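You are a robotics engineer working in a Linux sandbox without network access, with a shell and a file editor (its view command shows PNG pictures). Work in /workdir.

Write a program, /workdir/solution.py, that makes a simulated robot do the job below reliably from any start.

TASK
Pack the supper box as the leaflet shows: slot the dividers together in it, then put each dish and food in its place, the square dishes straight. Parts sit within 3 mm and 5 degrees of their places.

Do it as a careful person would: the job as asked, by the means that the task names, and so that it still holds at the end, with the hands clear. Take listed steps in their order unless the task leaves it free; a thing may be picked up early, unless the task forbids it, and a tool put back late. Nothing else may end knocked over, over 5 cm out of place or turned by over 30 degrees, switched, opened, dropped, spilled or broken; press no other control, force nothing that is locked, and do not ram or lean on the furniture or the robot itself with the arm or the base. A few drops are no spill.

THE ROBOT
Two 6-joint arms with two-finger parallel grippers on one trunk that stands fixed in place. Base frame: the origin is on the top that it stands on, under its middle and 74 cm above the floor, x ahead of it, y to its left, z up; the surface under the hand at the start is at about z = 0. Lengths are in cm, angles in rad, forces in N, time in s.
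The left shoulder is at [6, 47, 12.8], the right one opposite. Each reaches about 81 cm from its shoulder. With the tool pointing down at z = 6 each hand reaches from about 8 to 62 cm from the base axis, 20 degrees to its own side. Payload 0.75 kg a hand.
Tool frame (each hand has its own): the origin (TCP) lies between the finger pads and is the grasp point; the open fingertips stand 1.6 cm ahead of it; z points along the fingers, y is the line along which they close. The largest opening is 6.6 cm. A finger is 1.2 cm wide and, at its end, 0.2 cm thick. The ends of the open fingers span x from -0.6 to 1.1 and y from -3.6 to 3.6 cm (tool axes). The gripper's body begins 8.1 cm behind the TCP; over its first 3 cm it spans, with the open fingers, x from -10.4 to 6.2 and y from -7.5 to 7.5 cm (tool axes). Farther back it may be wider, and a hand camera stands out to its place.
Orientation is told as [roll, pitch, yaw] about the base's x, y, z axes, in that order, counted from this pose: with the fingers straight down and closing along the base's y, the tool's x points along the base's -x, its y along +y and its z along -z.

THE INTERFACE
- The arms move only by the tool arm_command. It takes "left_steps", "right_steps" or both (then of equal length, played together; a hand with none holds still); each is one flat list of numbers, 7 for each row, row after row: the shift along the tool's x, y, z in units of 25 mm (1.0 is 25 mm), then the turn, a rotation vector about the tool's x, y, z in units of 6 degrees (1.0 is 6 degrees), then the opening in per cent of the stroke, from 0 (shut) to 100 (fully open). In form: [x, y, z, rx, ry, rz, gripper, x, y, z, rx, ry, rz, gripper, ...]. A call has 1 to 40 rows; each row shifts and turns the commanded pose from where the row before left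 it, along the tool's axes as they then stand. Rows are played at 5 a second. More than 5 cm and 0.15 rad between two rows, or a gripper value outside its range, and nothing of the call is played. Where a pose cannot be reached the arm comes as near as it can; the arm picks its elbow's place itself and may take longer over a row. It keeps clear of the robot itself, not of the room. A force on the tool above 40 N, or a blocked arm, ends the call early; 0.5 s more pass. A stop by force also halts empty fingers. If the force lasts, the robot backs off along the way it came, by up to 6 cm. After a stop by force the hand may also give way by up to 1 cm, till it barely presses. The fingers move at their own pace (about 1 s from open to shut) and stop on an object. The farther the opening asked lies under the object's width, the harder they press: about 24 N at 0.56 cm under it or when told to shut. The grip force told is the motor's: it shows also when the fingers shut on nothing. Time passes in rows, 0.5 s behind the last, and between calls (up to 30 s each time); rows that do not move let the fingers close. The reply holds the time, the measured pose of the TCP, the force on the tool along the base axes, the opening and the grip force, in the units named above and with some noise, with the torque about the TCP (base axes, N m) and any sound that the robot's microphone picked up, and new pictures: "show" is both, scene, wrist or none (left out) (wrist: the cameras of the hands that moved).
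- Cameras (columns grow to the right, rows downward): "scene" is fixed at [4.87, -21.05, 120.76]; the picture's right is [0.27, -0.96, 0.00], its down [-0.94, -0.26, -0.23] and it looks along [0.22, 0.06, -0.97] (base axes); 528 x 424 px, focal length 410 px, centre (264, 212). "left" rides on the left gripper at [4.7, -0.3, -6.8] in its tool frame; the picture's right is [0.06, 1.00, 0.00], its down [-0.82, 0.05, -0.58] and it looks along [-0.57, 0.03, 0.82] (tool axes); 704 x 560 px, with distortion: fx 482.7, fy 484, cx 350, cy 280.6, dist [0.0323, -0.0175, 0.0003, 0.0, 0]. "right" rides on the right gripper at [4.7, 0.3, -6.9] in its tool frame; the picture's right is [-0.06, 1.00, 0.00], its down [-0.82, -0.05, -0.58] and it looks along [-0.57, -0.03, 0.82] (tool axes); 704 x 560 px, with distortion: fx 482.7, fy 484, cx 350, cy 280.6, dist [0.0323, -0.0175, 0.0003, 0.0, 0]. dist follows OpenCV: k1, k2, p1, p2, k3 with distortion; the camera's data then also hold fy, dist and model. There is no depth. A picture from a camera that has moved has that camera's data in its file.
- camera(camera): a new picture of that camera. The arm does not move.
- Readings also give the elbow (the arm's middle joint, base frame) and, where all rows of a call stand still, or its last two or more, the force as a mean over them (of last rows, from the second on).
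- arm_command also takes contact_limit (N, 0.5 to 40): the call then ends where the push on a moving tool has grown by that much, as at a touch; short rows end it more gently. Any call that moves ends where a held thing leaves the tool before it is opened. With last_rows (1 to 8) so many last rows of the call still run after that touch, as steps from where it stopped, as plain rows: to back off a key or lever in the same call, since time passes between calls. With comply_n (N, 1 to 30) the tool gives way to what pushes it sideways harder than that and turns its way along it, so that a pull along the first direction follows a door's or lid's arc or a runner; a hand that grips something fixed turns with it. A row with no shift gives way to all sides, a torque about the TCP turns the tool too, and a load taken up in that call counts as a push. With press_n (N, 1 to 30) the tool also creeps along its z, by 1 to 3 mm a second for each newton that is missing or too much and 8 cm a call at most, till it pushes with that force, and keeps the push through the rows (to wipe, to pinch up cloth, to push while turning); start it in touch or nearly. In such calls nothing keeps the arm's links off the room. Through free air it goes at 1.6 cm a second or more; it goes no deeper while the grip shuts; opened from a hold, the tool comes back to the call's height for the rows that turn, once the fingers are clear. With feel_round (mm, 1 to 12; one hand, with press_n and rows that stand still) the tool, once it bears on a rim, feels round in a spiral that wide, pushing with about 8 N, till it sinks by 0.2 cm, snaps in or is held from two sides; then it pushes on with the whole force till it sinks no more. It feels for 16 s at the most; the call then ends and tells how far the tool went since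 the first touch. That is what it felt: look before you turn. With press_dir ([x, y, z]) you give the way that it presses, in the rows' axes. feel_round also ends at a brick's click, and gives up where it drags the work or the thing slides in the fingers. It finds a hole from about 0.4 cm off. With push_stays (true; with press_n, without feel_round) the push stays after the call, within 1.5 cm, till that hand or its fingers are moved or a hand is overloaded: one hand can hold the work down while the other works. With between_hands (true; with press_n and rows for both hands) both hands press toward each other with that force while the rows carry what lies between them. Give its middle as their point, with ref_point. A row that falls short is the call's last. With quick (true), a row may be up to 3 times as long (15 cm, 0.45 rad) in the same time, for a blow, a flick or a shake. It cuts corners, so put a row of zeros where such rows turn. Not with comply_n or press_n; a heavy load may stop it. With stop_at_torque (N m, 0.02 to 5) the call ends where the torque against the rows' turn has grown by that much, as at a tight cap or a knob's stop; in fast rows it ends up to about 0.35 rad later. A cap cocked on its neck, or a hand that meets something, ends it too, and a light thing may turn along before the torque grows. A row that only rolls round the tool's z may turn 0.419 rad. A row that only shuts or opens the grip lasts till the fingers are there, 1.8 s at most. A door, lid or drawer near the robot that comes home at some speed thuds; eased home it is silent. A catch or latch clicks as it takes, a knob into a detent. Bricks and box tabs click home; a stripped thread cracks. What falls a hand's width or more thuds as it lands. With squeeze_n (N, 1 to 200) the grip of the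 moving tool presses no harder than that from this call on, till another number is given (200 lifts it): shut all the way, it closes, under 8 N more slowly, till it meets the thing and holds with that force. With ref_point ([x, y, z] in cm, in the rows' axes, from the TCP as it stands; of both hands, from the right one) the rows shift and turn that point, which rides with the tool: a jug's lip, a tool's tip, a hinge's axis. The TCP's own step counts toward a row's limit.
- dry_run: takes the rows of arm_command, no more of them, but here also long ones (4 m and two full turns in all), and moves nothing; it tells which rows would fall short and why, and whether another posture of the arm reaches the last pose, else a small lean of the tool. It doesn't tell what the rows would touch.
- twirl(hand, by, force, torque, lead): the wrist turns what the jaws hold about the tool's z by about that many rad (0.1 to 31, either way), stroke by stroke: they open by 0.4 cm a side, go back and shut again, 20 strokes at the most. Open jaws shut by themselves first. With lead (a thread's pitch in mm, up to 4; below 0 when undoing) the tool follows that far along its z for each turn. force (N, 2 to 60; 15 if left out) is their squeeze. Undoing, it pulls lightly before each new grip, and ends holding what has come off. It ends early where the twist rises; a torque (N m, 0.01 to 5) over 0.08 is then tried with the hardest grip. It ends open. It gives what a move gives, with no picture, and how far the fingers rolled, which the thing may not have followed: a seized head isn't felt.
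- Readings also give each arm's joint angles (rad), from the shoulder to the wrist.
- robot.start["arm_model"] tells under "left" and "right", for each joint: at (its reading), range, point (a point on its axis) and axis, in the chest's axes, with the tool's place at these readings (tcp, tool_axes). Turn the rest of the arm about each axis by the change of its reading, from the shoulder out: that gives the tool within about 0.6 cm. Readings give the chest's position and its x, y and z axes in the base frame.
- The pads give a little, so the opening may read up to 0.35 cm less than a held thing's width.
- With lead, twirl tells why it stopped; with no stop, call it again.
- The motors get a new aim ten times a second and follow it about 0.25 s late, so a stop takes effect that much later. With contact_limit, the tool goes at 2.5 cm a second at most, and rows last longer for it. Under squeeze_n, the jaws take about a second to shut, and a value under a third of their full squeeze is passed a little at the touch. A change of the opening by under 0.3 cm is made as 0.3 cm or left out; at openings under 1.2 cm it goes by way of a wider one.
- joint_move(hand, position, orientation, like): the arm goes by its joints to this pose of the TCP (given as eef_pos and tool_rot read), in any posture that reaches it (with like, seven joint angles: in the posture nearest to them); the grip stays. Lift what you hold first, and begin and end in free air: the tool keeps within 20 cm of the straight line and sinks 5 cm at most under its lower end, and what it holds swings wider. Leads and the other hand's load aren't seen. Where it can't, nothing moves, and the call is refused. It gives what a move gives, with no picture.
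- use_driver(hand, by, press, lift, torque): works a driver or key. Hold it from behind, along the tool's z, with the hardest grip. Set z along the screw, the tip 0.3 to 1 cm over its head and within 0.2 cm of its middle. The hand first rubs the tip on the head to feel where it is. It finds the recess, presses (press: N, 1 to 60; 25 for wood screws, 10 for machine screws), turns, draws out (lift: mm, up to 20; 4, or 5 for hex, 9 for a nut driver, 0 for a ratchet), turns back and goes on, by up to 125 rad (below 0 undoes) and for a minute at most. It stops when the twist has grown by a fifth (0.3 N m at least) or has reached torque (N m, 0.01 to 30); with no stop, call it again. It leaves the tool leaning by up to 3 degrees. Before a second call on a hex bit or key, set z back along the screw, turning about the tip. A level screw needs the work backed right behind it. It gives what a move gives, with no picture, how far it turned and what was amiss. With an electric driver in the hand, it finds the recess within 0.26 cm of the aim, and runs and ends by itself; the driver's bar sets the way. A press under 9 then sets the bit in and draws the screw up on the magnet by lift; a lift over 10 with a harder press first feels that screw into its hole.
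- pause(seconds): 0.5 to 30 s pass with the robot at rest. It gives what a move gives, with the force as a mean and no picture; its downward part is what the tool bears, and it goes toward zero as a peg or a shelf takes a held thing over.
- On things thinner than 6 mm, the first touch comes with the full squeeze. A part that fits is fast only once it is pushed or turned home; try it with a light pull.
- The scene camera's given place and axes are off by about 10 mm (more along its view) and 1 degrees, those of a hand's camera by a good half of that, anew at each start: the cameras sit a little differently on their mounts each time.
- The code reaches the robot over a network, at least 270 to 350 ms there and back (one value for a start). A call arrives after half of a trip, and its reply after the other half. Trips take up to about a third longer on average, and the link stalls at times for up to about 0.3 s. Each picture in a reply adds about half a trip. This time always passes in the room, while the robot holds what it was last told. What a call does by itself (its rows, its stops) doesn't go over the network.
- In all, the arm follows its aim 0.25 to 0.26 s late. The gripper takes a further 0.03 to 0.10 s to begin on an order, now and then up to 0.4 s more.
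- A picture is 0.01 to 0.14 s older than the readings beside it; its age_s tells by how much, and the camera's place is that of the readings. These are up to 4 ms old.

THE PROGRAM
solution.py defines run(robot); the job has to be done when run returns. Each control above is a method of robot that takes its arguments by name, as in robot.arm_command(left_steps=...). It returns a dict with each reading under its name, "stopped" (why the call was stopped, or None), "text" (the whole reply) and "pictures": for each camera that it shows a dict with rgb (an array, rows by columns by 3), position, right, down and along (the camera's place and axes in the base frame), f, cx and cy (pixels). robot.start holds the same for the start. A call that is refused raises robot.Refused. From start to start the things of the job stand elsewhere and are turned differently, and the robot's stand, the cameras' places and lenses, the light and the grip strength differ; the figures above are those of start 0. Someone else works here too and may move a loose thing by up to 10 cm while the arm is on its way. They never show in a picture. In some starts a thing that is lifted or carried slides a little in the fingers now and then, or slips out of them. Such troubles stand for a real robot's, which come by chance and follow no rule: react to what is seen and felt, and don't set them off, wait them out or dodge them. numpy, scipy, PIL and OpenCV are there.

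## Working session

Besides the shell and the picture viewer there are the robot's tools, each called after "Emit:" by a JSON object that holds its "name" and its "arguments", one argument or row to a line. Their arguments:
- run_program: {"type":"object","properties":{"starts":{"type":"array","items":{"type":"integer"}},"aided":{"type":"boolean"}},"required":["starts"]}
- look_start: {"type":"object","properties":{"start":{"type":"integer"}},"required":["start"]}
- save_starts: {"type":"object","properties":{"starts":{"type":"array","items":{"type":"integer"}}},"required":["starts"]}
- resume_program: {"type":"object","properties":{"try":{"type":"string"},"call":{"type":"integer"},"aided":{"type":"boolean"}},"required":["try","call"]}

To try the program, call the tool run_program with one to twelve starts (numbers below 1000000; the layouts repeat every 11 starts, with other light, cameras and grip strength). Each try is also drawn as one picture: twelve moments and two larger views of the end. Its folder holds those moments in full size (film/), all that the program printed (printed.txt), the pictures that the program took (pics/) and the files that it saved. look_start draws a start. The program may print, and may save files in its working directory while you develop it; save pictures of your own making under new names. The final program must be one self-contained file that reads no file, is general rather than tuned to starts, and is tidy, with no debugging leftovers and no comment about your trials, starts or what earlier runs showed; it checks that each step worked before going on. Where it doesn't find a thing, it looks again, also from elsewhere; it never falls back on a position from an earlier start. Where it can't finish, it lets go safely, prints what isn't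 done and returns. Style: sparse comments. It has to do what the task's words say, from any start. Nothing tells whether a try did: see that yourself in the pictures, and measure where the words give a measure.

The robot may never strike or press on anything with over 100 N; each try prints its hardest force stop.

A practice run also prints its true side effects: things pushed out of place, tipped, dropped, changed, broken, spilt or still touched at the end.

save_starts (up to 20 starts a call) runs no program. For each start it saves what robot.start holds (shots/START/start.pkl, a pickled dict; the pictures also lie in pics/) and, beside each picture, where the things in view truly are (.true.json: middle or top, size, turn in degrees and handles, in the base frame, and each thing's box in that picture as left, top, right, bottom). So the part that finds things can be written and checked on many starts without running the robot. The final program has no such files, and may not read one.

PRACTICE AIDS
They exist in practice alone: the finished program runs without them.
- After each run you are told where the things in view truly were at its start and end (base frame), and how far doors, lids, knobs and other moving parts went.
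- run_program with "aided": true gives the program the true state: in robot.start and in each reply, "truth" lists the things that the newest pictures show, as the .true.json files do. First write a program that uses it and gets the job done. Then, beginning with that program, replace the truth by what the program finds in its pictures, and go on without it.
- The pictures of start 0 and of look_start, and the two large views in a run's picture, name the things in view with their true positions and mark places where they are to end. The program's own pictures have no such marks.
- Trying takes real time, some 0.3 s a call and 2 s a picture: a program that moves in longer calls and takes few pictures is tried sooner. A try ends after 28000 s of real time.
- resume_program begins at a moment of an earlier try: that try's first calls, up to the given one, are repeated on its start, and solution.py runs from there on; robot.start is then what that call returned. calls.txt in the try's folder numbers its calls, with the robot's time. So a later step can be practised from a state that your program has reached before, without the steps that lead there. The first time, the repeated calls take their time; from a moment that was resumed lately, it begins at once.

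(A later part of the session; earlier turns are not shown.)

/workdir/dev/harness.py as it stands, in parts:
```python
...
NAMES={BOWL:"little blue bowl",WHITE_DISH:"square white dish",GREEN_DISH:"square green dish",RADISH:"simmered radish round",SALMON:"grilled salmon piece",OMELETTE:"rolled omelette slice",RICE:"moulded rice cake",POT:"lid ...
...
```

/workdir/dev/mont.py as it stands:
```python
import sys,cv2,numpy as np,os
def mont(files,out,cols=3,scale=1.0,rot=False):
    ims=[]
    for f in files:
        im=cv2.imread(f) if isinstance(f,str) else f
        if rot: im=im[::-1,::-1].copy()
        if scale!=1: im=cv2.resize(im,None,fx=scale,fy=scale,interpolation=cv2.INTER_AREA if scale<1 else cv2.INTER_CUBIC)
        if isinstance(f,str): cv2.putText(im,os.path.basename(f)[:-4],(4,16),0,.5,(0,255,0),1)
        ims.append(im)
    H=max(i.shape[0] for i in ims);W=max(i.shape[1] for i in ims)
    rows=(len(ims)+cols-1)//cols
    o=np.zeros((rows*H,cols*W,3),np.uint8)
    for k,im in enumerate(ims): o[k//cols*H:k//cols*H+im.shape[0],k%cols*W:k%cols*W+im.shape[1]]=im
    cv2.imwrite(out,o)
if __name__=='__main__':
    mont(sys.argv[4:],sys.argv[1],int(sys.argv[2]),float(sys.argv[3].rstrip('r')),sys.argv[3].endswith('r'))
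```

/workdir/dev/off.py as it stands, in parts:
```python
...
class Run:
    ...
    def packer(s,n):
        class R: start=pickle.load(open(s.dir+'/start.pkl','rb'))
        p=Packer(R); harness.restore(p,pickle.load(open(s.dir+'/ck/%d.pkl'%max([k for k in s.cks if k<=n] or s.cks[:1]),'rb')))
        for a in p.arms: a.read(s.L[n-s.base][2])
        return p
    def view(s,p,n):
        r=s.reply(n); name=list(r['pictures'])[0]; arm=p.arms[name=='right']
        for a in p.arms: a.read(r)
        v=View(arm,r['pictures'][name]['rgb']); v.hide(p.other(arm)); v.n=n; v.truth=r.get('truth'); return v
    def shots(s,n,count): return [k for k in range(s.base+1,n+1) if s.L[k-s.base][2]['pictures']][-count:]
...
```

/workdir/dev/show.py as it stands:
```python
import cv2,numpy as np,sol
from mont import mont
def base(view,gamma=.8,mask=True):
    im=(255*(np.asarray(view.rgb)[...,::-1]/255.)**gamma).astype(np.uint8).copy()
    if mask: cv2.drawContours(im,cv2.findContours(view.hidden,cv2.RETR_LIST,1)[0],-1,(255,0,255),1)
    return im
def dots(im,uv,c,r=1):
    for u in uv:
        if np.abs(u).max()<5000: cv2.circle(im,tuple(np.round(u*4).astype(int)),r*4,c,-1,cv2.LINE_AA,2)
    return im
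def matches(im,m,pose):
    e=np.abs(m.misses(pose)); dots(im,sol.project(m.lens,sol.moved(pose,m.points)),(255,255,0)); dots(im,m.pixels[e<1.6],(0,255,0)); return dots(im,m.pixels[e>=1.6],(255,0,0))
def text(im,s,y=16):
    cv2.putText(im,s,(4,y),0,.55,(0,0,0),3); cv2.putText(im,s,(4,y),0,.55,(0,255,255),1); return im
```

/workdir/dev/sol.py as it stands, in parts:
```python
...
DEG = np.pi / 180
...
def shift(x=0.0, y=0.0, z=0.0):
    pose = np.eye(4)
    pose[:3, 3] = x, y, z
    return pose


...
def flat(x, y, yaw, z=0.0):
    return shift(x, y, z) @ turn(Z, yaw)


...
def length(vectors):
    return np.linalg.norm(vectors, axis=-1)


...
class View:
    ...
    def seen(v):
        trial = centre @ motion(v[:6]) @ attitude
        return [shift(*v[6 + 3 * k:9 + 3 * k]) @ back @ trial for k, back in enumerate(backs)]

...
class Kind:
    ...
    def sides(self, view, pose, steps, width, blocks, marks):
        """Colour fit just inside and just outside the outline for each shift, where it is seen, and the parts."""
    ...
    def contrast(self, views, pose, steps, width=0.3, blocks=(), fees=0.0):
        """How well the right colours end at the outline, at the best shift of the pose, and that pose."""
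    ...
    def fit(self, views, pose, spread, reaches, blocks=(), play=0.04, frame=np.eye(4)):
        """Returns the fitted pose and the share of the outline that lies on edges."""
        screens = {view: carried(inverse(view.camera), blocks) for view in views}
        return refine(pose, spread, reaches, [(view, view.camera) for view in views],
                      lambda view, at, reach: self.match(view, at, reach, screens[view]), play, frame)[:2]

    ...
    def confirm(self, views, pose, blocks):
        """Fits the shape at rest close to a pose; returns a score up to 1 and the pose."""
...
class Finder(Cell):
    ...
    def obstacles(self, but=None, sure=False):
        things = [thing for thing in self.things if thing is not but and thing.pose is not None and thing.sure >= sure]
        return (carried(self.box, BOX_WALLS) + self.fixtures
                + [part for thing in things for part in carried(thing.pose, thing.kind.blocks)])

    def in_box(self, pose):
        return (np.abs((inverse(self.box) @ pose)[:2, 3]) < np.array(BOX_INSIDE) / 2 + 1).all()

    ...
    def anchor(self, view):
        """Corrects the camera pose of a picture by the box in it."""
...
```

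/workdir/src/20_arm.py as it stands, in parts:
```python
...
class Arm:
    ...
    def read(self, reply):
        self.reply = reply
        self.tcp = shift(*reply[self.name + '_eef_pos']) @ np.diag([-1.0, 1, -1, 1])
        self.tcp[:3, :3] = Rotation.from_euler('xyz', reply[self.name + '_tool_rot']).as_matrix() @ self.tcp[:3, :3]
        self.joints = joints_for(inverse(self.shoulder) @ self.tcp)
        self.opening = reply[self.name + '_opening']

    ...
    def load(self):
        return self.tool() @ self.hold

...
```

View /workdir/w/v1.jpg

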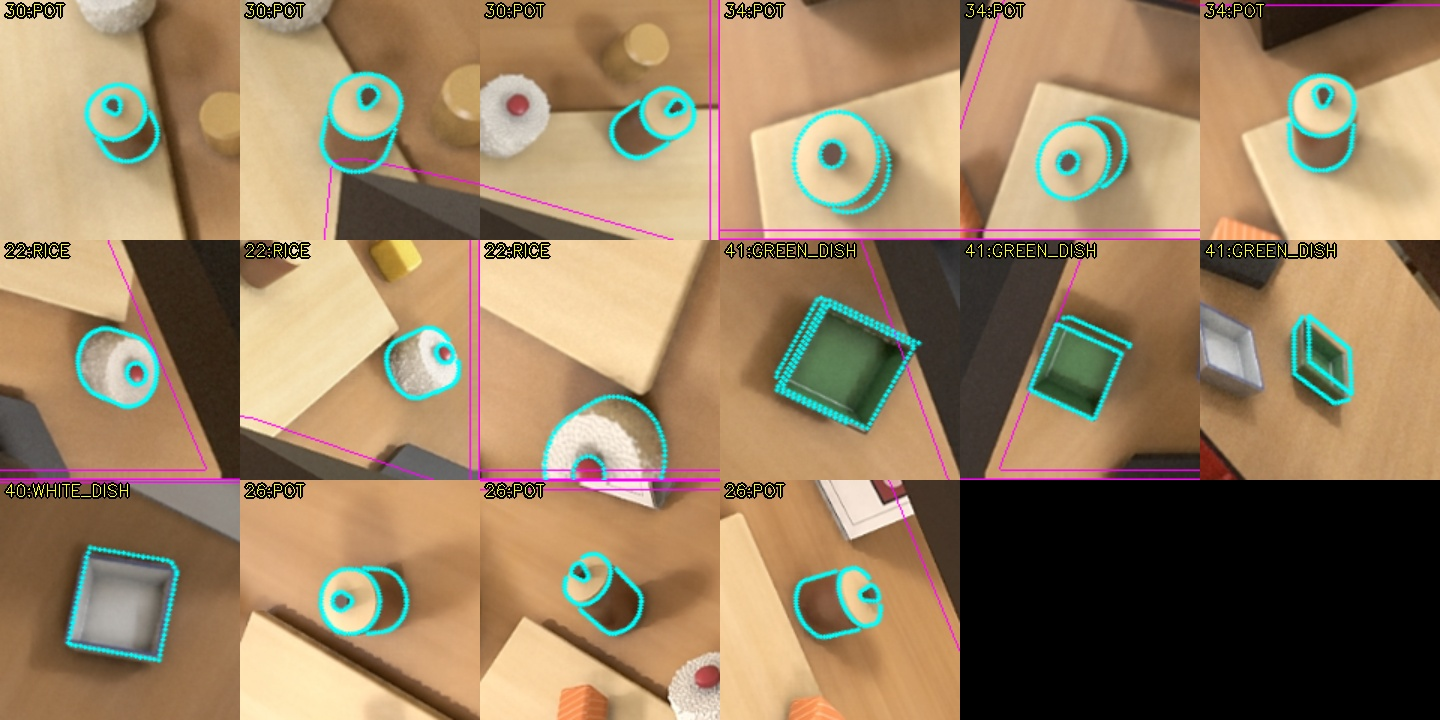

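```bash
cd /workdir; cat > w/t14data.py <<'E'
exec(open('/workdir/dev/off.py').read())
D=[]; KIND={k.name:k for k in harness.NAMES}
for name in sys.argv[2:]:
    R=Run(name)
    for l in open(R.dir+'/log.txt'):
        w=l.split()
        if w[3]!='examine' or 'divider' in l: continue
        n=int(w[0]); kind=[k for nm,k in KIND.items() if 'examine '+nm in l][0]; p=R.packer(n)
        T=[t for t in R.L[n-R.base][2].get('truth') or [] if t['name']==harness.NAMES[kind]]
        pos=np.array(l.split('<')[1].split()[:3],float)
        if not T or length(pos-T[0]['centre'])>3: continue
        vs=[R.view(p,k) for k in R.shots(n,2)]; th=[t for t in p.things if t.kind is kind][0]
        boxed=p.in_box(shift(*pos))
        try:
            for v in vs if boxed else (): p.anchor(v)
        except Exception: continue
        th.pose=None
        D.append((name,n,kind.name,[(v.rgb,v.hidden,v.camera,v.lens,v.arm.gain) for v in vs],p.obstacles(th,True),T[0],pos,boxed))
pickle.dump(D,open(sys.argv[1],'wb')); print(len(D))
E
(python3 w/t14data.py w/ex_a.pkl 025_start3{3,4,5,6,7,8,9} 025_start4{0,1,2,3} & python3 w/t14data.py w/ex_b.pkl 022_start2{2,3,4,5,6,7,8,9} 022_start3{0,1,2}; wait)
cat >> dev/off.py <<'E'
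class _A: size=(704,560)
class V(View):
    camera=None
    def __init__(s,d): s.rgb,h,s.camera,s.lens,g=d; s.hidden=h.copy(); s.arm=_A(); s.arm.gain=g
KIND={k.name:k for k in harness.NAMES}
np.set_printoptions(precision=2,suppress=True,linewidth=200)
E
cat > w/t14.py <<'E'
exec(open('/workdir/dev/off.py').read())
res={}
for name,n,kn,vs,blocks,t,pos,boxed in pickle.load(open('w/ex_a.pkl','rb'))+pickle.load(open('w/ex_b.pkl','rb')):
    if t['tilt']>10: continue
    kind=KIND[kn]; vs=[V(d) for d in vs]; pose=flat(*pos[:2],t['yaw']*DEG,t['centre'][2])
    pose,share=kind.fit(vs,pose,[1,1,.06,.01,.01,.3],(9,5,3,3),blocks)
    samples=[kind.sides(v,pose,np.zeros((1,3)),.13,blocks,True) for v in vs]; inside,_,seen,parts=map(np.concatenate,zip(*samples)); inside,parts=inside[seen],parts[seen[:,0]]
    col=[inside[parts==k].mean() if (parts==k).any() else np.nan for k in range(3)]
    res.setdefault((kn,boxed),[]).append([kind.confirm(vs,pose,blocks)[0],share,kind.contrast(vs,pose,np.zeros((1,3)),blocks=blocks)[0],*col])
import warnings; warnings.simplefilter('ignore')
for k,r in sorted(res.items()): r=np.array(r); print(k,len(r),'min',np.nanmin(r,0),'med',np.nanmedian(r,0))
E
python3 w/t14.py
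```

```text
98
126
('bean sweet', np.False_) 22 min [0.78 0.84 0.54 0.42  nan  nan] med [0.95 0.95 0.85 0.73  nan  nan]
('bean sweet', np.True_) 2 min [0.88 0.88 0.7  0.58  nan  nan] med [0.91 0.92 0.74 0.63  nan  nan]
('blue bowl', np.False_) 22 min [0.73 0.75 0.55 0.53  nan  nan] med [0.83 0.83 0.77 0.65  nan  nan]
('blue bowl', np.True_) 2 min [0.77 0.73 0.7  0.63  nan  nan] med [0.83 0.81 0.71 0.74  nan  nan]
('green dish', np.False_) 22 min [0.49 0.72 0.48 0.   0.41 0.83] med [0.74 0.82 0.69 0.39 0.71 0.97]
('green dish', np.True_) 3 min [0.54 0.79 0.45 0.   1.   0.85] med [0.84 0.84 0.58 0.   1.   0.98]
('omelette', np.False_) 20 min [0.92 0.92 0.35 0.5   nan  nan] med [0.97 0.97 0.7  0.67  nan  nan]
('omelette', np.True_) 2 min [0.95 0.99 0.38 0.49  nan  nan] med [0.98 1.   0.43 0.58  nan  nan]
('radish', np.False_) 20 min [0.68 0.87 0.4  0.35  nan  nan] med [0.93 0.93 0.72 0.67  nan  nan]
('radish', np.True_) 2 min [0.65 0.65 0.69 0.52  nan  nan] med [0.8  0.8  0.76 0.54  nan  nan]
('rice cake', np.False_) 20 min [0.81 0.81 0.7  0.69 0.81  nan] med [0.88 0.88 0.82 0.77 0.89  nan]
('rice cake', np.True_) 3 min [0.77 0.74 0.74 0.63 0.7   nan] med [0.79 0.81 0.75 0.66 0.81  nan]
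('salmon', np.False_) 22 min [0.92 0.91 0.66 0.66  nan  nan] med [1.   1.   0.91 0.87  nan  nan]
('salmon', np.True_) 2 min [0.83 0.92 0.3  0.53  nan  nan] med [0.87 0.95 0.39 0.56  nan  nan]
('soy pot', np.False_) 17 min [0.48 0.77 0.32 0.09 0.69 0.27] med [0.81 0.85 0.7  0.65 0.88 0.64]
('soy pot', np.True_) 2 min [0.69 0.9  0.45 0.27 0.33 0.92] med [0.72 0.94 0.53 0.27 0.52 0.94]
('white dish', np.False_) 25 min [0.56 0.78 0.49 0.   0.74 0.83] med [0.77 0.91 0.68 0.32 0.93 0.98]
('white dish', np.True_) 2 min [0.83 0.86 0.61  nan 0.97 0.68] med [0.89 0.9  0.63  nan 0.97 0.83]
```

```bash
cd /workdir; ls; wc -l src/*.py; cat solution.py; cat dev/harness.py
```

```text
dev
pics
runs
shots
solution.py
src
start0
w
  139 src/10_geometry.py
  228 src/20_arm.py
  207 src/30_view.py
   96 src/40_box.py
  242 src/50_things.py
  180 src/60_motion.py
  249 src/70_job.py
  325 src/80_packer.py
   38 src/90_run.py
 1704 total
import sys; sys.path.insert(0,'/workdir/dev'); import harness,x2
def run(robot): harness.go(robot,resume=harness.auto(robot,[('025_start33',258),('025_start40',194),('025_start41',299)]),body=x2.body)
"""dev wrapper: logging, overlays, checkpoints"""
import sys,os,pickle,time,traceback,glob
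sys.path.insert(0,'/workdir/dev')
import sol; from sol import *
from rec import Rec,Replay,load,unpack,End
import show
from mont import mont
np.set_printoptions(precision=2,suppress=True,linewidth=250)
NAMES={BOWL:"little blue bowl",WHITE_DISH:"square white dish",GREEN_DISH:"square green dish",RADISH:"simmered radish round",SALMON:"grilled salmon piece",OMELETTE:"rolled omelette slice",RICE:"moulded rice cake",POT:"lidded soy pot",SWEET:"pink bean sweet",LONG_DIVIDER:'long divider',SHORT_DIVIDER:'short divider'}
ARM=('errors','aim','sag','way','jaws','hold','width','gain')
def state(p):
    return dict(arms=[{**{k:getattr(a,k) for k in ARM},'held':a.held and p.things.index(a.held)} for a in p.arms],things=[{k:v for k,v in vars(t).items() if k in('pose','sure','tries','done')} for t in p.things],
                rest={k:v for k,v in vars(p).items() if k not in('arms','things')})
def restore(p,S):
    for a,d in zip(p.arms,S['arms']):
        for k in ARM: setattr(a,k,d[k])
        a.set_errors(d['errors']); a.held=None if d['held'] is None else p.things[d['held']]
    for t,d in zip(p.things,S['things']): vars(t).update(d if isinstance(d,dict) else dict(pose=d[0],sure=d[1]))
    vars(p).update(S['rest'])
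def overlay(v,kind,pose):
    im=show.base(v); p=inverse(v.camera)@pose
    try:
        P,_,_=kind.outline(p,90); show.dots(im,project(v.lens,moved(p,P)),(255,255,0))
    except Exception: pass
    return im
class Log:
    def __init__(s,robot,base=0,pics=True):
        s.r=robot; s.f=open('log.txt','w'); s.base=base; s.p=None; s.t0=time.time(); s.k=0; s.pics=pics; os.makedirs('ov',exist_ok=True); os.makedirs('ck',exist_ok=True)
    def fmt(s,a):
        if isinstance(a,(View,Packer)): return ''
        if isinstance(a,Thing): return a.kind.name
        if isinstance(a,Kind): return a.name
        if isinstance(a,(float,np.floating)): return '%.2f'%a
        if isinstance(a,(list,tuple)): return ' '.join(s.fmt(b) for b in a)
        if isinstance(a,np.ndarray) and a.shape==(4,4): return '<%.2f %.2f %.2f y%.1f t%.1f>'%(*a[:3,3],heading(a)/DEG,lean(a)/DEG)
        if isinstance(a,np.ndarray): return ' '.join(str(a).split())
        return str(a)
    def truth(s,kind,pose):
        s.d=None; T=[t for t in s.r.last.get('truth') or [] if t['name']==NAMES.get(kind)]; B=s.r.truth.get('lacquer supper box')
        if not T or not B or s.p.box is None: return ''
        tb=flat(*B['centre'][:2],B['yaw']*DEG); tb=tb@turn(Z,np.pi*(tb[:2,0]@s.p.box[:2,0]<0)); M=s.p.box@inverse(tb)
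        t=min(T,key=lambda t:length(moved(M,np.array([t['centre']]))[0]-pose[:3,3])); tp=M@flat(*t['centre'][:2],t['yaw']*DEG,t['centre'][2]); per=kind.period/DEG
        s.d=level(pose)[:3,:3].T@(tp-pose)[:3,3]
        return ' TRUE d%s y%.1f t%d'%(s.fmt(level(pose)[:3,:3].T@(tp-pose)[:3,3]),((heading(tp)-heading(pose))/DEG+per/2)%per-per/2 if per else 0,t['tilt'])
    def __call__(s,tag,*a):
        n=s.base+s.r.n; line=s.fmt(a)
        kind=next((x for x in a if isinstance(x,Kind)),None); pose=next((x for x in a if isinstance(x,np.ndarray) and x.shape==(4,4)),None)
        views=[v for x in a for v in (x if isinstance(x,list) else [x]) if isinstance(v,View)]
        if kind and pose is not None:
            line+=s.truth(kind,pose)
            if views and s.pics: mont([show.text(overlay(v,kind,pose),'%d %s'%(n,tag)) for v in views],'ov/%03d_%s.jpg'%(n,tag),len(views))
        if tag=='step': pickle.dump(state(a[0]),open('ck/%d.pkl'%n,'wb'))
        s.f.write('%d t%.0f r%.0f %s %s\n'%(n,s.r.last['time_s'],time.time()-s.t0,tag,' '.join(line.split()))); s.f.flush()
class Abort(BaseException): pass
def go(robot,resume=None,body=None,record=True,troubles=6,cheat=False):
    robot=Rec(robot) if record else robot; log=Log(robot,resume[1] if resume else 0); sol.note=log
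    left=[troubles]
    def pr(*a):
        log('PRINT',*a); print(*a); left[0]-=1
        if left[0]<0: raise Abort()
    sol.print=pr
    init=Packer.__init__
    def hooked(p,r):
        log.p=p
        if resume:
            now=r.start; r.start=pickle.load(open('/workdir/runs/%s/start.pkl'%resume[0],'rb')); init(p,r)
            restore(p,pickle.load(open('/workdir/runs/%s/ck/%d.pkl'%resume,'rb')))
            for a in p.arms: a.read(now)
        else: init(p,r)
        pickle.dump(r.start,open('start.pkl','wb'))
    Packer.__init__=hooked
    if cheat:
        watch=Packer.watch
        def cheated(p,arm,*a):
            out=watch(p,arm,*a); pose=arm.tool()@arm.hold; log.truth(arm.held.kind,pose)
            if log.d is not None and abs(log.d[0])>.25: log('CHEAT',log.d); arm.hold=arm.hold@shift(log.d[0])
            return out
        Packer.watch=cheated
    if resume: Packer.take_stock=lambda p:None
    try: body(Packer(robot)) if body else sol.run(robot)
    except Abort: log('ABORT')
    except Exception: log('CRASH',traceback.format_exc()); print(traceback.format_exc()[-600:])
    finally: Packer.__init__=init
def auto(robot,cands):
    for name,n in cands:
        r=load('/workdir/runs/%s/rec.pkl'%name); base=int(open('/workdir/runs/%s/log.txt'%name).readline().split()[0]) if 'calibrated' not in open('/workdir/runs/%s/log.txt'%name).read() else 0
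        if n-base<len(r) and all(np.abs(np.subtract(r[n-base][2][h+'_eef_pos'],robot.start[h+'_eef_pos'])).max()<.5 for h in('left','right')): return name,n
    raise SystemExit('no match')
```

```bash
cd /workdir; cat src/10_geometry.py src/20_arm.py src/30_view.py
```

```text
"""Packs the supper box: dividers, then dishes, then foods, as the leaflet shows.

Each arm first calibrates its joints and its camera on the rim of the box. Things are then
found by colour, located by fitting their outlines, and checked after they are put down.
Lengths are in cm, angles in rad, poses are 4 x 4 matrices; the table top is z = 0.
"""
import functools
import itertools
from dataclasses import dataclass, field

import cv2
import numpy as np
from scipy.spatial.transform import Rotation

DEG = np.pi / 180
X, Y, Z = range(3)


class Trouble(Exception):
    """A step did not work out."""


# ---------------------------------------------------------------- geometry

def first(pair):
    return pair[0]


def shift(x=0.0, y=0.0, z=0.0):
    pose = np.eye(4)
    pose[:3, 3] = x, y, z
    return pose


def turn(axis, angle):
    """Rotation about a coordinate axis, for one angle or an array of them."""
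    i, j = (axis + 1) % 3, (axis + 2) % 3
    pose = np.zeros(np.shape(angle) + (4, 4))
    pose[..., axis, axis] = pose[..., 3, 3] = 1
    pose[..., i, i] = pose[..., j, j] = np.cos(angle)
    pose[..., j, i] = np.sin(angle)
    pose[..., i, j] = -pose[..., j, i]
    return pose


def motion(step):
    """The pose of a shift and a rotation vector."""
    pose = shift(*step[:3])
    pose[:3, :3] = cv2.Rodrigues(np.array(step[3:], float))[0]
    return pose


def inverse(pose):
    return np.linalg.inv(pose)


def offset(start, end):
    """The shift and rotation vector that lead from start to end, in the axes of start."""
    step = inverse(start) @ end
    return np.r_[step[:3, 3], Rotation.from_matrix(step[:3, :3]).as_rotvec()]


def moved(pose, points):
    return points @ np.swapaxes(pose[..., :3, :3], -1, -2) + pose[..., None, :3, 3]


def flat(x, y, yaw, z=0.0):
    return shift(x, y, z) @ turn(Z, yaw)


def heading(pose):
    return np.arctan2(pose[1, 0], pose[0, 0])


def level(pose):
    return flat(*pose[:2, 3], heading(pose))


def lean(pose):
    return np.arccos(np.clip(pose[2, 2], -1, 1))


def length(vectors):
    return np.linalg.norm(vectors, axis=-1)


def unit(vectors):
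    return vectors / np.maximum(length(vectors), 1e-9)[..., None]


def grid(*axes):
    return np.array(list(itertools.product(*axes)), float)


def corners(size):
    return grid(*[(-s / 2, s / 2) for s in size])


def carried(pose, blocks):
    return [(pose @ at, half) for at, half in blocks]


def block(x, y, z, *half):
    """A box from its middle and three half sizes, or an upright cylinder from a radius and a half height."""
    return shift(x, y, z), np.array(half, float)


def distance_to(blocks, centres, radii=0.0):
    """The least distance of each set of balls from the blocks."""
    least = np.full(centres.shape[:-2], np.inf)
    for pose, half in blocks:
        local = np.abs(moved(inverse(pose), centres))
        beyond = (local if len(half) == 3 else np.stack([length(local[..., :2]), local[..., 2]], -1)) - half
        least = np.minimum(least, (length(np.maximum(beyond, 0)) + np.minimum(beyond.max(-1), 0) - radii).min(-1))
    return least


def blocked(blocks, eyes, points):
    """For each eye and point, whether a block lies between them."""
    hit = np.zeros(np.broadcast_shapes(eyes.shape, points.shape)[:-1], bool)
    for pose, half in blocks:
        half = half if len(half) == 3 else half[[0, 0, 1]] * [0.9, 0.9, 1]
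        start, end = moved(inverse(pose), eyes), moved(inverse(pose), points)
        times = (np.array([-half, half]).reshape(2, *[1] * hit.ndim, 3) - start) / (end - start + 1e-9)
        hit |= np.maximum(times.min(0).max(-1), 0) < np.minimum(times.max(0).min(-1), 0.99)
    return hit


def robust_fit(misses, start, spread, tolerance, rounds=5):
    """Gauss-Newton with Cauchy weights and a prior of the given widths about zero."""
    values = np.array(start, float)
    for _ in range(rounds):
        errors = misses(values)
        slopes = np.array([misses(values + step) - errors for step in np.diag(spread) * 1e-4]) * 1e4
        weighted = slopes / (tolerance ** 2 + errors ** 2)
        values -= spread * np.linalg.solve(weighted @ slopes.T + np.eye(len(values)),
                                           weighted @ errors + values / spread)
    return values


# ---------------------------------------------------------------- arm

# The tool frame used here has its origin between the fingertips.
TIP = shift(0.36, 0, 1.55)
UPPER_ARM, FOREARM, WRIST = (5.96, 0, 30.0), 30.0, 19.97
JOINT_LOW = np.array([-2.9, -1.3, 0.6, -1.6, 0.25, -2.95])
JOINT_HIGH = np.array([2.9, 1.16, 2.75, 1.6, 2.1, 2.95])
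DEAD_BAND = np.array([0.13, 0.7, 0.4, 0.1, 0.12, 0.06]) * DEG
STIFFNESS = np.array([200, 230, 230, 90, 115, 40]) * 100  # N cm per rad
ROW_UNITS = np.array([2.5] * 3 + [6 * DEG] * 3)
FULL_OPENING = 6.6
PARKED = np.array([0.0, -0.55, 2.0, 0.0, 1.45, 0.0])

# One finger as cross-sections: z, least and most x, inner and outer y from the pad.
FINGER = np.array([[0.0, -0.51, 0.5, 0.0, 0.17], [-5.2, -2.37, 1.52, 0.51, 2.47],
                   [-6.0, -2.7, 2.2, 0.58, 2.6], [-7.2, -3.15, 2.55, 0.65, 2.7]])
# Rail, camera, motor and bracket of the gripper as balls: x, y, z, radius.
GRIPPER = np.array([(-0.4, y, -11.8, 2.6) for y in np.linspace(-5.8, 5.8, 5)]
                   + [(-0.4, y, -8.8, 2.2) for y in (-4.4, -2, 2, 4.4)]
                   + [(4.8, 0, -9.4, 1.4), (2.6, 0, -10.2, 1.2), (-8.2, 0, -14.6, 3.2), (-4.5, 0, -15.5, 2.2),
                      (-0.4, 0, -15.5, 3.4), (-0.4, 0, -19, 3.6), (-0.4, 0, -22, 4.2)])


def links(joints):
    """Upper arm, forearm and TCP as seen from the shoulder."""
    q = np.moveaxis(joints, -1, 0)
    upper = turn(Z, q[0]) @ turn(Y, q[1])
    fore = upper @ shift(*UPPER_ARM) @ turn(Y, q[2])
    tcp = fore @ shift(z=FOREARM) @ turn(Z, q[3]) @ turn(Y, q[4]) @ turn(Z, q[5]) @ shift(z=WRIST)
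    return upper, fore, tcp


def joints_for(tcp):
    wrist = tcp[..., :3, 3] - WRIST * tcp[..., :3, 2]
    upper, crook = np.hypot(UPPER_ARM[0], UPPER_ARM[2]), np.arctan2(UPPER_ARM[0], UPPER_ARM[2])
    bend = np.arccos(np.clip((length(wrist) ** 2 - upper ** 2 - FOREARM ** 2) / (2 * upper * FOREARM), -1, 1))
    waist = np.arctan2(wrist[..., 1], wrist[..., 0])
    shoulder = (np.arctan2(length(wrist[..., :2]), wrist[..., 2]) - crook
                - np.arctan2(FOREARM * np.sin(bend), upper + FOREARM * np.cos(bend)))
    rest = turn(Y, -shoulder - bend - crook) @ turn(Z, -waist) @ tcp
    return np.stack([waist, shoulder, bend + crook, np.arctan2(rest[..., 1, 2], rest[..., 0, 2]),
                     np.arccos(np.clip(rest[..., 2, 2], -1, 1)), np.arctan2(rest[..., 2, 1], -rest[..., 2, 0])], -1)


def outreach(joints):
    """How far the wrist is from the waist's axis."""
    shoulder, elbow = joints[..., 1], joints[..., 2]
    return UPPER_ARM[0] * np.cos(shoulder) + UPPER_ARM[2] * np.sin(shoulder) + FOREARM * np.sin(shoulder + elbow)


def within_limits(joints):
    return ((joints > JOINT_LOW) & (joints < JOINT_HIGH)).all(-1) & (outreach(joints) > 8)


def bearing(joints):
    """How far the aim must lead the joints for each newton with which the hand is to push down."""
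    return (links(joints)[2] - links(joints + 1e-5 * np.eye(6))[2])[:, 2, 3] / 1e-5 / STIFFNESS


def pointing(yaw, tilt=0.0):
    """Fingers down, then tipped about their closing axis toward the heading yaw."""
    return turn(Z, yaw) @ turn(Y, np.pi - tilt)


def finger_points(opening, sides, depths, across=2):
    x0, x1, y0, y1 = (np.interp(depths, -FINGER[:, 0], column) for column in FINGER.T[1:])
    return np.vstack([np.c_[x, side * (opening / 2 + y), -np.asarray(depths)]
                      for side in sides for x in np.linspace(x0, x1, across) for y in (y0, y1)])


def hand_balls(opening, fine=False):
    depths = np.r_[np.linspace(0, 4, 11), 5.2, 7.2] if fine else np.linspace(0, 7.2, 7)
    points = finger_points(opening, (1, -1), depths, 2 + fine)
    return np.vstack([points, GRIPPER[:, :3]]), np.r_[np.zeros(len(points)), GRIPPER[:, 3]]


class Arm:
    """One arm with its camera. Its joints have friction, so each is led beyond its goal."""

    def __init__(self, robot, name):
        self.robot, self.name = robot, name
        self.shoulder = shift(6, 47 if name == 'left' else -47, 12.8)
        self.read(robot.start)
        picture = robot.start['pictures'][name]
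        camera = shift(*picture['position'])
        camera[:3, :3] = Rotation.from_matrix(np.c_[picture['right'], picture['down'], picture['along']]).as_matrix()
        self.given_mount = inverse(self.tcp @ TIP) @ camera
        self.lens = np.array([[picture['f'], 0, picture['cx']], [0, picture['fy'], picture['cy']], [0, 0, 1]])
        self.size = picture['rgb'].shape[1::-1]
        self.undistortion = cv2.initUndistortRectifyMap(self.lens, np.array(picture['dist'], float), None,
                                                        self.lens, self.size, cv2.CV_32FC1)
        self.set_errors(np.zeros(18))
        self.aim, self.sag, self.way = self.tcp, np.zeros(6), np.zeros(6)
        self.jaws = self.opening
        self.held, self.hold, self.width = None, None, None
        self.gain = np.full(3, 1 / 150)

    def set_errors(self, errors):
        """Joint zeros, the stand and the camera mount, six numbers each."""
        self.errors = errors
        self.base = self.shoulder @ motion(errors[6:12])
        self.mount = motion(errors[12:]) @ self.given_mount

    def read(self, reply):
        self.reply = reply
        self.tcp = shift(*reply[self.name + '_eef_pos']) @ np.diag([-1.0, 1, -1, 1])
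        self.tcp[:3, :3] = Rotation.from_euler('xyz', reply[self.name + '_tool_rot']).as_matrix() @ self.tcp[:3, :3]
        self.joints = joints_for(inverse(self.shoulder) @ self.tcp)
        self.opening = reply[self.name + '_opening']

    def tool(self, joints=None):
        """Where the fingertips truly are at these readings."""
        return self.base @ links((self.joints if joints is None else joints) + self.errors[:6])[2] @ TIP

    def load(self):
        return self.tool() @ self.hold

    def solve(self, tool):
        return joints_for(inverse(self.base) @ tool @ inverse(TIP)) - self.errors[:6]

    def balls(self, joints=None):
        """Centres and radii of balls that cover the load, the hand, the forearm and the upper arm."""
        upper, fore, tcp = (self.base @ link
                            for link in links((self.joints if joints is None else joints) + self.errors[:6]))
        along, (hand, radii) = np.linspace(0.15, 1, 6)[:, None], hand_balls(self.opening)
        load = moved(self.hold, self.held.kind.hull) if self.held else np.zeros((0, 3))
        centres = np.concatenate([moved(tcp @ TIP, np.vstack([load, hand])),
                                  moved(fore, along * [0, 0, FOREARM]), moved(upper, along * UPPER_ARM)], -2)
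        return centres, np.r_[np.zeros(len(load)), radii, np.full(12, 4.5)]

    def play(self, aims, **options):
        """Sends joint aims as rows."""
        for k in range(0, len(aims), 40):
            aim, steps = self.aim, []
            for joints in aims[k:k + 40]:
                row = np.round(offset(aim, self.shoulder @ links(joints)[2]) / ROW_UNITS, 4)
                aim = aim @ motion(row * ROW_UNITS)
                steps += [*row.tolist(), round(float(np.clip(self.jaws / FULL_OPENING, 0, 1)) * 100, 1)]
            try:
                self.read(self.robot.arm_command(**{self.name + '_steps': steps}, **options))
            except self.robot.Refused as refusal:
                raise Trouble(f'a move of the {self.name} arm was refused ({refusal})') from refusal
            self.aim = aim
            if self.reply['stopped'] or 'out of reach' in self.reply['text']:
                self.aim, self.way = self.tcp, np.zeros(6)
                raise Trouble(f'the {self.name} arm was stopped ({self.reply["stopped"] or "out of reach"})')

    def aimed(self):
        return joints_for(inverse(self.shoulder) @ self.aim)

    def follow(self, path, pace=3.5, learn=0.0, force=0.0):
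        """Goes through the joint positions of path at pace cm a row, pushing down with force."""
        aims, here, last = [], self.joints, self.aimed()
        for goal in path:
            self.way = np.where(np.abs(goal - here) > 0.03 * DEG, np.sign(goal - here), self.way)
            here, aim = goal, goal + self.sag + self.way * DEAD_BAND + force * bearing(goal)
            steps = np.diff(links(np.linspace(last, aim, 21))[2], axis=0) * 20
            rows = max(length(steps[:, :3, 3]).max() / pace, length(steps[:, :3, :3].reshape(20, 9)).max() / 0.195)
            aims += list(np.linspace(last, aim, int(rows) + 2)[1:])
            last = aim
        self.play(aims)
        self.sag = np.clip(self.sag + learn * (here - self.joints), -3 * DEG, 3 * DEG)

    def line(self, start, end):
        step = offset(start, end)
        parts = int(max(length(step[:3]) / 1.5, length(step[3:]) / 0.1)) + 1
        return self.solve(np.array([start @ motion(step * k / parts) for k in range(1, parts + 1)]))

    def slide(self, *tools, pace=1.2, learn=0.7, force=0.0):
        """Goes through the tool poses on straight lines."""
        path = np.vstack([self.line(*pair) for pair in zip((self.tool(),) + tools, tools)])
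        if np.abs(np.diff(np.vstack([self.joints, path]), axis=0)).max() > 0.6:
            raise Trouble(f'the {self.name} arm has no straight way')
        self.follow(path, pace, learn, force)

    def nudge(self, tool, tries=1):
        """Shifts the aim by what the hand lacks to tool, which leaves the friction in the joints as it is."""
        for _ in range(tries):
            step = (self.shoulder @ links(self.solve(tool))[2] - self.tcp)[:3, 3]
            if length(step) < 0.15:
                break
            rows = int(length(step) / 0.5) + 1
            aims = np.array([shift(*step * k / rows) @ self.aim for k in range(1, rows + 1)])
            self.play(joints_for(inverse(self.shoulder) @ aims))

    def settle(self, pose, hold, points, slack, tries=6):
        """Comes down until the points of a thing at hold in the hand are within slack of their places at pose."""
        tool = pose @ inverse(hold)
        for k in range(tries):
            self.slide(shift(z=0.4) @ tool, tool, learn=0.5 if k else 0.7)
            miss = moved(inverse(pose) @ self.tool() @ hold, points) - points
            note('settle', self.name, k, np.abs(miss).max(0))
            if (np.abs(miss) < np.multiply(slack, 1 + k / 6)).all():
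                break

    def press(self, lowest, most):
        """Pushes straight down, with up to most newtons, till the fingertips are at lowest or sink no more."""
        start, force = self.tool(), 6
        while force <= most and self.tool()[2, 3] > lowest and self.reply[self.name + '_ft_force'][2] < 29:
            height = self.tool()[2, 3]
            joints = self.solve(shift(z=height - 0.25 - start[2, 3]) @ start)
            self.play(np.linspace(self.aimed(), joints + self.sag + force * bearing(joints), 4)[1:])
            force += 4 * (height - self.tool()[2, 3] < 0.15)
            note('press', force, (self.tool() - start)[:3, 3], self.reply[self.name + '_ft_force'])
        self.relax()

    def rub(self, steps, force):
        """Goes through level shifts while pushing down, till the fingertips sink or meet too much force."""
        start = self.tool()
        for step in steps:
            self.slide(shift(*step) @ start, pace=0.3, learn=0, force=force)
            note('rub', (self.tool() - start)[:3, 3], self.reply[self.name + '_ft_force'])
            if self.tool()[2, 3] < start[2, 3] - 0.6 or length(self.reply[self.name + '_ft_force']) > 30:
                break
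        self.relax()

    def relax(self):
        self.play(np.linspace(self.aimed(), self.joints + self.sag, 4)[1:])

    def set_jaws(self, opening, squeeze=200):
        self.jaws = opening
        self.play([self.aimed()] * 2, squeeze_n=squeeze)

    def picture(self):
        self.play([self.aimed()], show='wrist')
        return View(self, self.reply['pictures'][self.name]['rgb'])


# ---------------------------------------------------------------- pictures

BRIGHTER, LESS_RED = np.full(3, 1 / 3), np.array([-1.0, 1, 0])
MAP_CELL = 0.5
MAP = np.dstack(np.meshgrid(np.arange(-8, 78, MAP_CELL), np.arange(-78, 62, MAP_CELL), [0]))


@functools.lru_cache(60)
def tint(view, colour):
    """How well each pixel fits a range of hue, saturation, value and chroma, from 0 to 1."""
    smooth = cv2.GaussianBlur(view.rgb * np.float32(view.arm.gain), (0, 0), 1.2)
    hue, saturation, value = cv2.split(cv2.cvtColor(smooth, cv2.COLOR_RGB2HSV))
    fit, channels = 1, ((hue + 60) % 360 - 60, saturation, value, saturation * value)
    for channel, (low, high), soft in zip(channels, colour, (3, 0.08, 0.2, 0.12)):
        fit = fit * np.clip(0.5 + np.minimum(channel - low, high - channel) / soft, 0, 1)
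    return fit


def project(lens, points):
    return points[..., :2] / np.maximum(points[..., 2:], 0.3) * lens.diagonal()[:2] + lens[:2, 2]


def sample(image, pixels):
    if not pixels.size:
        return np.zeros(pixels.shape[:2] + image.shape[2:])
    pixels = pixels.astype(np.float32)
    return cv2.remap(image, pixels[..., 0], pixels[..., 1], cv2.INTER_LINEAR, borderMode=cv2.BORDER_REPLICATE)


def fill(mask, pixels, value=1):
    cv2.fillConvexPoly(mask, cv2.convexHull(np.clip(np.round(pixels), -9999, 9999).astype(np.int32)), value)


def draw_fingers(mask, lens, tool, opening):
    """Marks the fingers of a gripper whose tool frame is given in the camera's frame."""
    for side, depths in itertools.product((1, -1), ((0, 5.2), (5.2, 7.2))):
        fill(mask, project(lens, moved(tool, finger_points(opening, [side], depths))))


def finger_mask(arm, opening, margin):
    mask = np.zeros(arm.size[::-1], np.uint8)
    draw_fingers(mask, arm.lens, inverse(arm.mount), opening)
    mask[[0, -1]] = mask[:, [0, -1]] = 1
    return cv2.dilate(mask, np.ones((2 * margin + 1,) * 2, np.uint8))


def marked(mask, pixels):
    column, row = np.moveaxis(np.clip(pixels, 0, np.array(mask.shape[::-1]) - 1).astype(int), -1, 0)
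    return mask[row, column] > 0


def view_weight(rays):
    """Higher for rays to a camera that is near and overhead."""
    return 40 * np.maximum(rays[..., 2], 0) / (rays ** 2).sum(-1) * np.minimum(40 / length(rays), 1)


def peak(values):
    """Where each row is highest, between its samples, and how high."""
    rows, best = np.arange(len(values)), values[:, 1:-1].argmax(1) + 1
    before, top, after = (values[rows, best + k] for k in (-1, 0, 1))
    return best + np.clip((before - after) / np.minimum(2 * (before - 2 * top + after), -1e-9), -0.5, 0.5), top


def strokes(segments, spacing):
    """Points and directions along segments (start, end, colour weights of the edge)."""
    points, tangents, weights = [], [], []
    for start, end, weight in segments:
        run = np.subtract(end, start)
        count = int(length(run) / spacing) + 1
        points.append(start + (np.arange(count)[:, None] + 0.5) / count * run)
        tangents.append(np.tile(unit(run), (count, 1)))
        weights.append(np.tile(weight, (count, 1)))
    return np.vstack(points), np.vstack(tangents), np.vstack(weights)


@dataclass
class Matches:
    """Points of a model and the edges found for them in a picture."""
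    lens: np.ndarray
    points: np.ndarray
    pixels: np.ndarray
    normals: np.ndarray
    sought: int

    def misses(self, pose):
        return ((project(self.lens, moved(pose, self.points)) - self.pixels) * self.normals).sum(1)


class View:
    """An undistorted picture of a hand camera."""

    def __init__(self, arm, rgb):
        self.arm, self.joints, self.opening, self.lens = arm, arm.joints, arm.opening, arm.lens
        self.rgb = cv2.remap(rgb, *arm.undistortion, cv2.INTER_CUBIC, borderMode=cv2.BORDER_REPLICATE)
        self.correction = np.eye(4)
        self.hide()

    @property
    def camera(self):
        return self.correction @ self.arm.tool(self.joints) @ self.arm.mount

    def hide(self, other=None):
        """Masks the camera's own fingers and, if the other arm is given, both arms."""
        self.hidden = finger_mask(self.arm, self.opening, 6)
        if other:
            back, mask = inverse(self.camera), np.zeros_like(self.hidden)
            draw_fingers(mask, self.lens, back @ other.tool(), other.opening)
            centres, radii = (np.concatenate([theirs, own[-12:]])
                              for theirs, own in zip(other.balls(), self.arm.balls(self.joints)))
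            for centre, radius in zip(moved(back, centres), radii):
                if radius and centre[2] > radius:
                    fill(mask, project(self.lens, centre + corners([1.7 * radius] * 3)))
            self.hidden |= cv2.dilate(mask, np.ones((9, 9), np.uint8))

    def cover(self, blocks):
        for pose, half in blocks:
            mask = np.zeros_like(self.hidden)
            fill(mask, self.pixels(moved(pose, corners(2 * half))))
            self.hidden |= cv2.dilate(mask, np.ones((5, 5), np.uint8))

    def pixels(self, points):
        return project(self.lens, moved(inverse(self.camera), points))

    def sees(self, points):
        return ~marked(self.hidden, self.pixels(points)) & (moved(inverse(self.camera), points)[..., 2] > 3)

    def weight(self, points):
        return view_weight(self.camera[:3, 3] - points)

    def from_above(self, image, height):
        """The image laid on a level plane, and where that plane is seen."""
        points = MAP + [0, 0, height]
        seen = self.sees(points)
        return sample(np.float32(image), self.pixels(points)) * seen, seen

    def match(self, pose, points, tangents, reach, strength, masked=True):
        """Seeks edges across the outline of a model whose pose is given in the camera's frame.

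        strength rates the places on lines that run outward across it; an edge rates over 1."""
        pixels = project(self.lens, moved(pose, points))
        along = unit(project(self.lens, moved(pose, points + 0.01 * tangents)) - pixels)
        normals = along[:, ::-1] * [1, -1]
        lines = pixels[:, None] + np.arange(-reach - 1.5, reach + 1.6, 0.5)[:, None] * normals[:, None]
        colours = np.mean([sample(self.rgb, lines + k * along[:, None]) for k in (-1.5, -0.5, 0.5, 1.5)], 0)
        rating = strength(lines, colours)
        sought = (moved(pose, points)[:, 2] > 2) & (pixels > 5).all(1) & (pixels < np.subtract(self.arm.size, 6)).all(1)
        if masked:
            rating[marked(self.hidden, lines[:, 2:-2])] = 0
            sought &= ~marked(self.hidden, pixels)
        place, top = peak(rating)
        good = sought & (top > 1)
        found = pixels + (place[:, None] / 2 - reach - 0.5) * normals
        return Matches(self.lens, points[good], found[good], normals[good], sought.sum())

    def match_segments(self, pose, segments, spacing, reach, blocks=(), masked=True):
        """Matches straight edges (start, end, the colour weights that rise across it)."""
        outline = strokes(segments, spacing)
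        points, tangents, weights = (part[~blocked(blocks, inverse(pose)[None, :3, 3], outline[0])] for part in outline)

        def strength(_, colours):
            signal = ((102 * (colours / 255) ** 2.2 if reach <= 6 else colours / 8) * weights[:, None]).sum(2)
            return signal[:, 4:] - signal[:, :-4]

        return self.match(pose, points, tangents, reach, strength, masked)


def refine(pose, spread, reaches, eyes, seek, play=0.0, frame=np.eye(4)):
    """Fits a pose to edges. eyes are (view, camera pose), spread the prior's widths along the axes of frame.

    Each camera may be off by play. Returns the pose, the share of the sought points that lie
    on an edge, and the matches."""
    spread = np.maximum(np.r_[spread, np.tile([play, play, 2 * play], len(eyes) * (play > 0))], 1e-5)
    backs, values = [inverse(camera) for _, camera in eyes], np.zeros(len(spread))
    centre = shift(*(pose - frame)[:3, 3]) @ frame
    attitude = inverse(centre) @ pose

    def seen(v):
        trial = centre @ motion(v[:6]) @ attitude
        return [shift(*v[6 + 3 * k:9 + 3 * k]) @ back @ trial for k, back in enumerate(backs)]

    def misses(v):
        return np.concatenate([m.misses(at) for m, at in zip(matches, seen(v))])

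    for reach in reaches:
        matches = [seek(view, at, reach) for (view, _), at in zip(eyes, seen(values))]
        values = robust_fit(misses, values, spread, max(reach / 4, 0.8), 4)
    share = (np.abs(misses(values)) < 1.4).sum() / max(sum(m.sought for m in matches), 20)
    return centre @ motion(values[:6]) @ attitude, share, matches


def rectangles(chart, size, rim, steps, count):
    """The level poses at which a rectangle is most filled, and its surround least, in a chart."""
    radius = int((length(np.array(size)) / 2 + rim) / MAP_CELL)
    points = np.dstack(np.meshgrid(*[np.arange(-radius, radius + 1) * MAP_CELL] * 2))
    scores = []
    for yaw in np.arange(steps) * np.pi / steps:
        beyond = (np.abs(points @ turn(Z, yaw)[:2, :2]) - np.array(size) / 2).max(2)
        inside, around = beyond < 0, (beyond > rim / 3) & (beyond < rim)
        kernel = np.float32(inside / inside.sum() - around / around.sum())
        scores.append(cv2.filter2D(np.float32(chart), -1, kernel, borderType=cv2.BORDER_CONSTANT))
    best, poses = np.max(scores, 0), []
    for _ in range(count):
        row, column = np.unravel_index(best.argmax(), best.shape)
        poses.append(flat(*MAP[row, column, :2], np.argmax([score[row, column] for score in scores]) * np.pi / steps))
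        best[(np.abs(moved(inverse(poses[-1]), MAP)[..., :2]) < np.array(size) / 2 + rim).all(2)] = -9
    return poses
```

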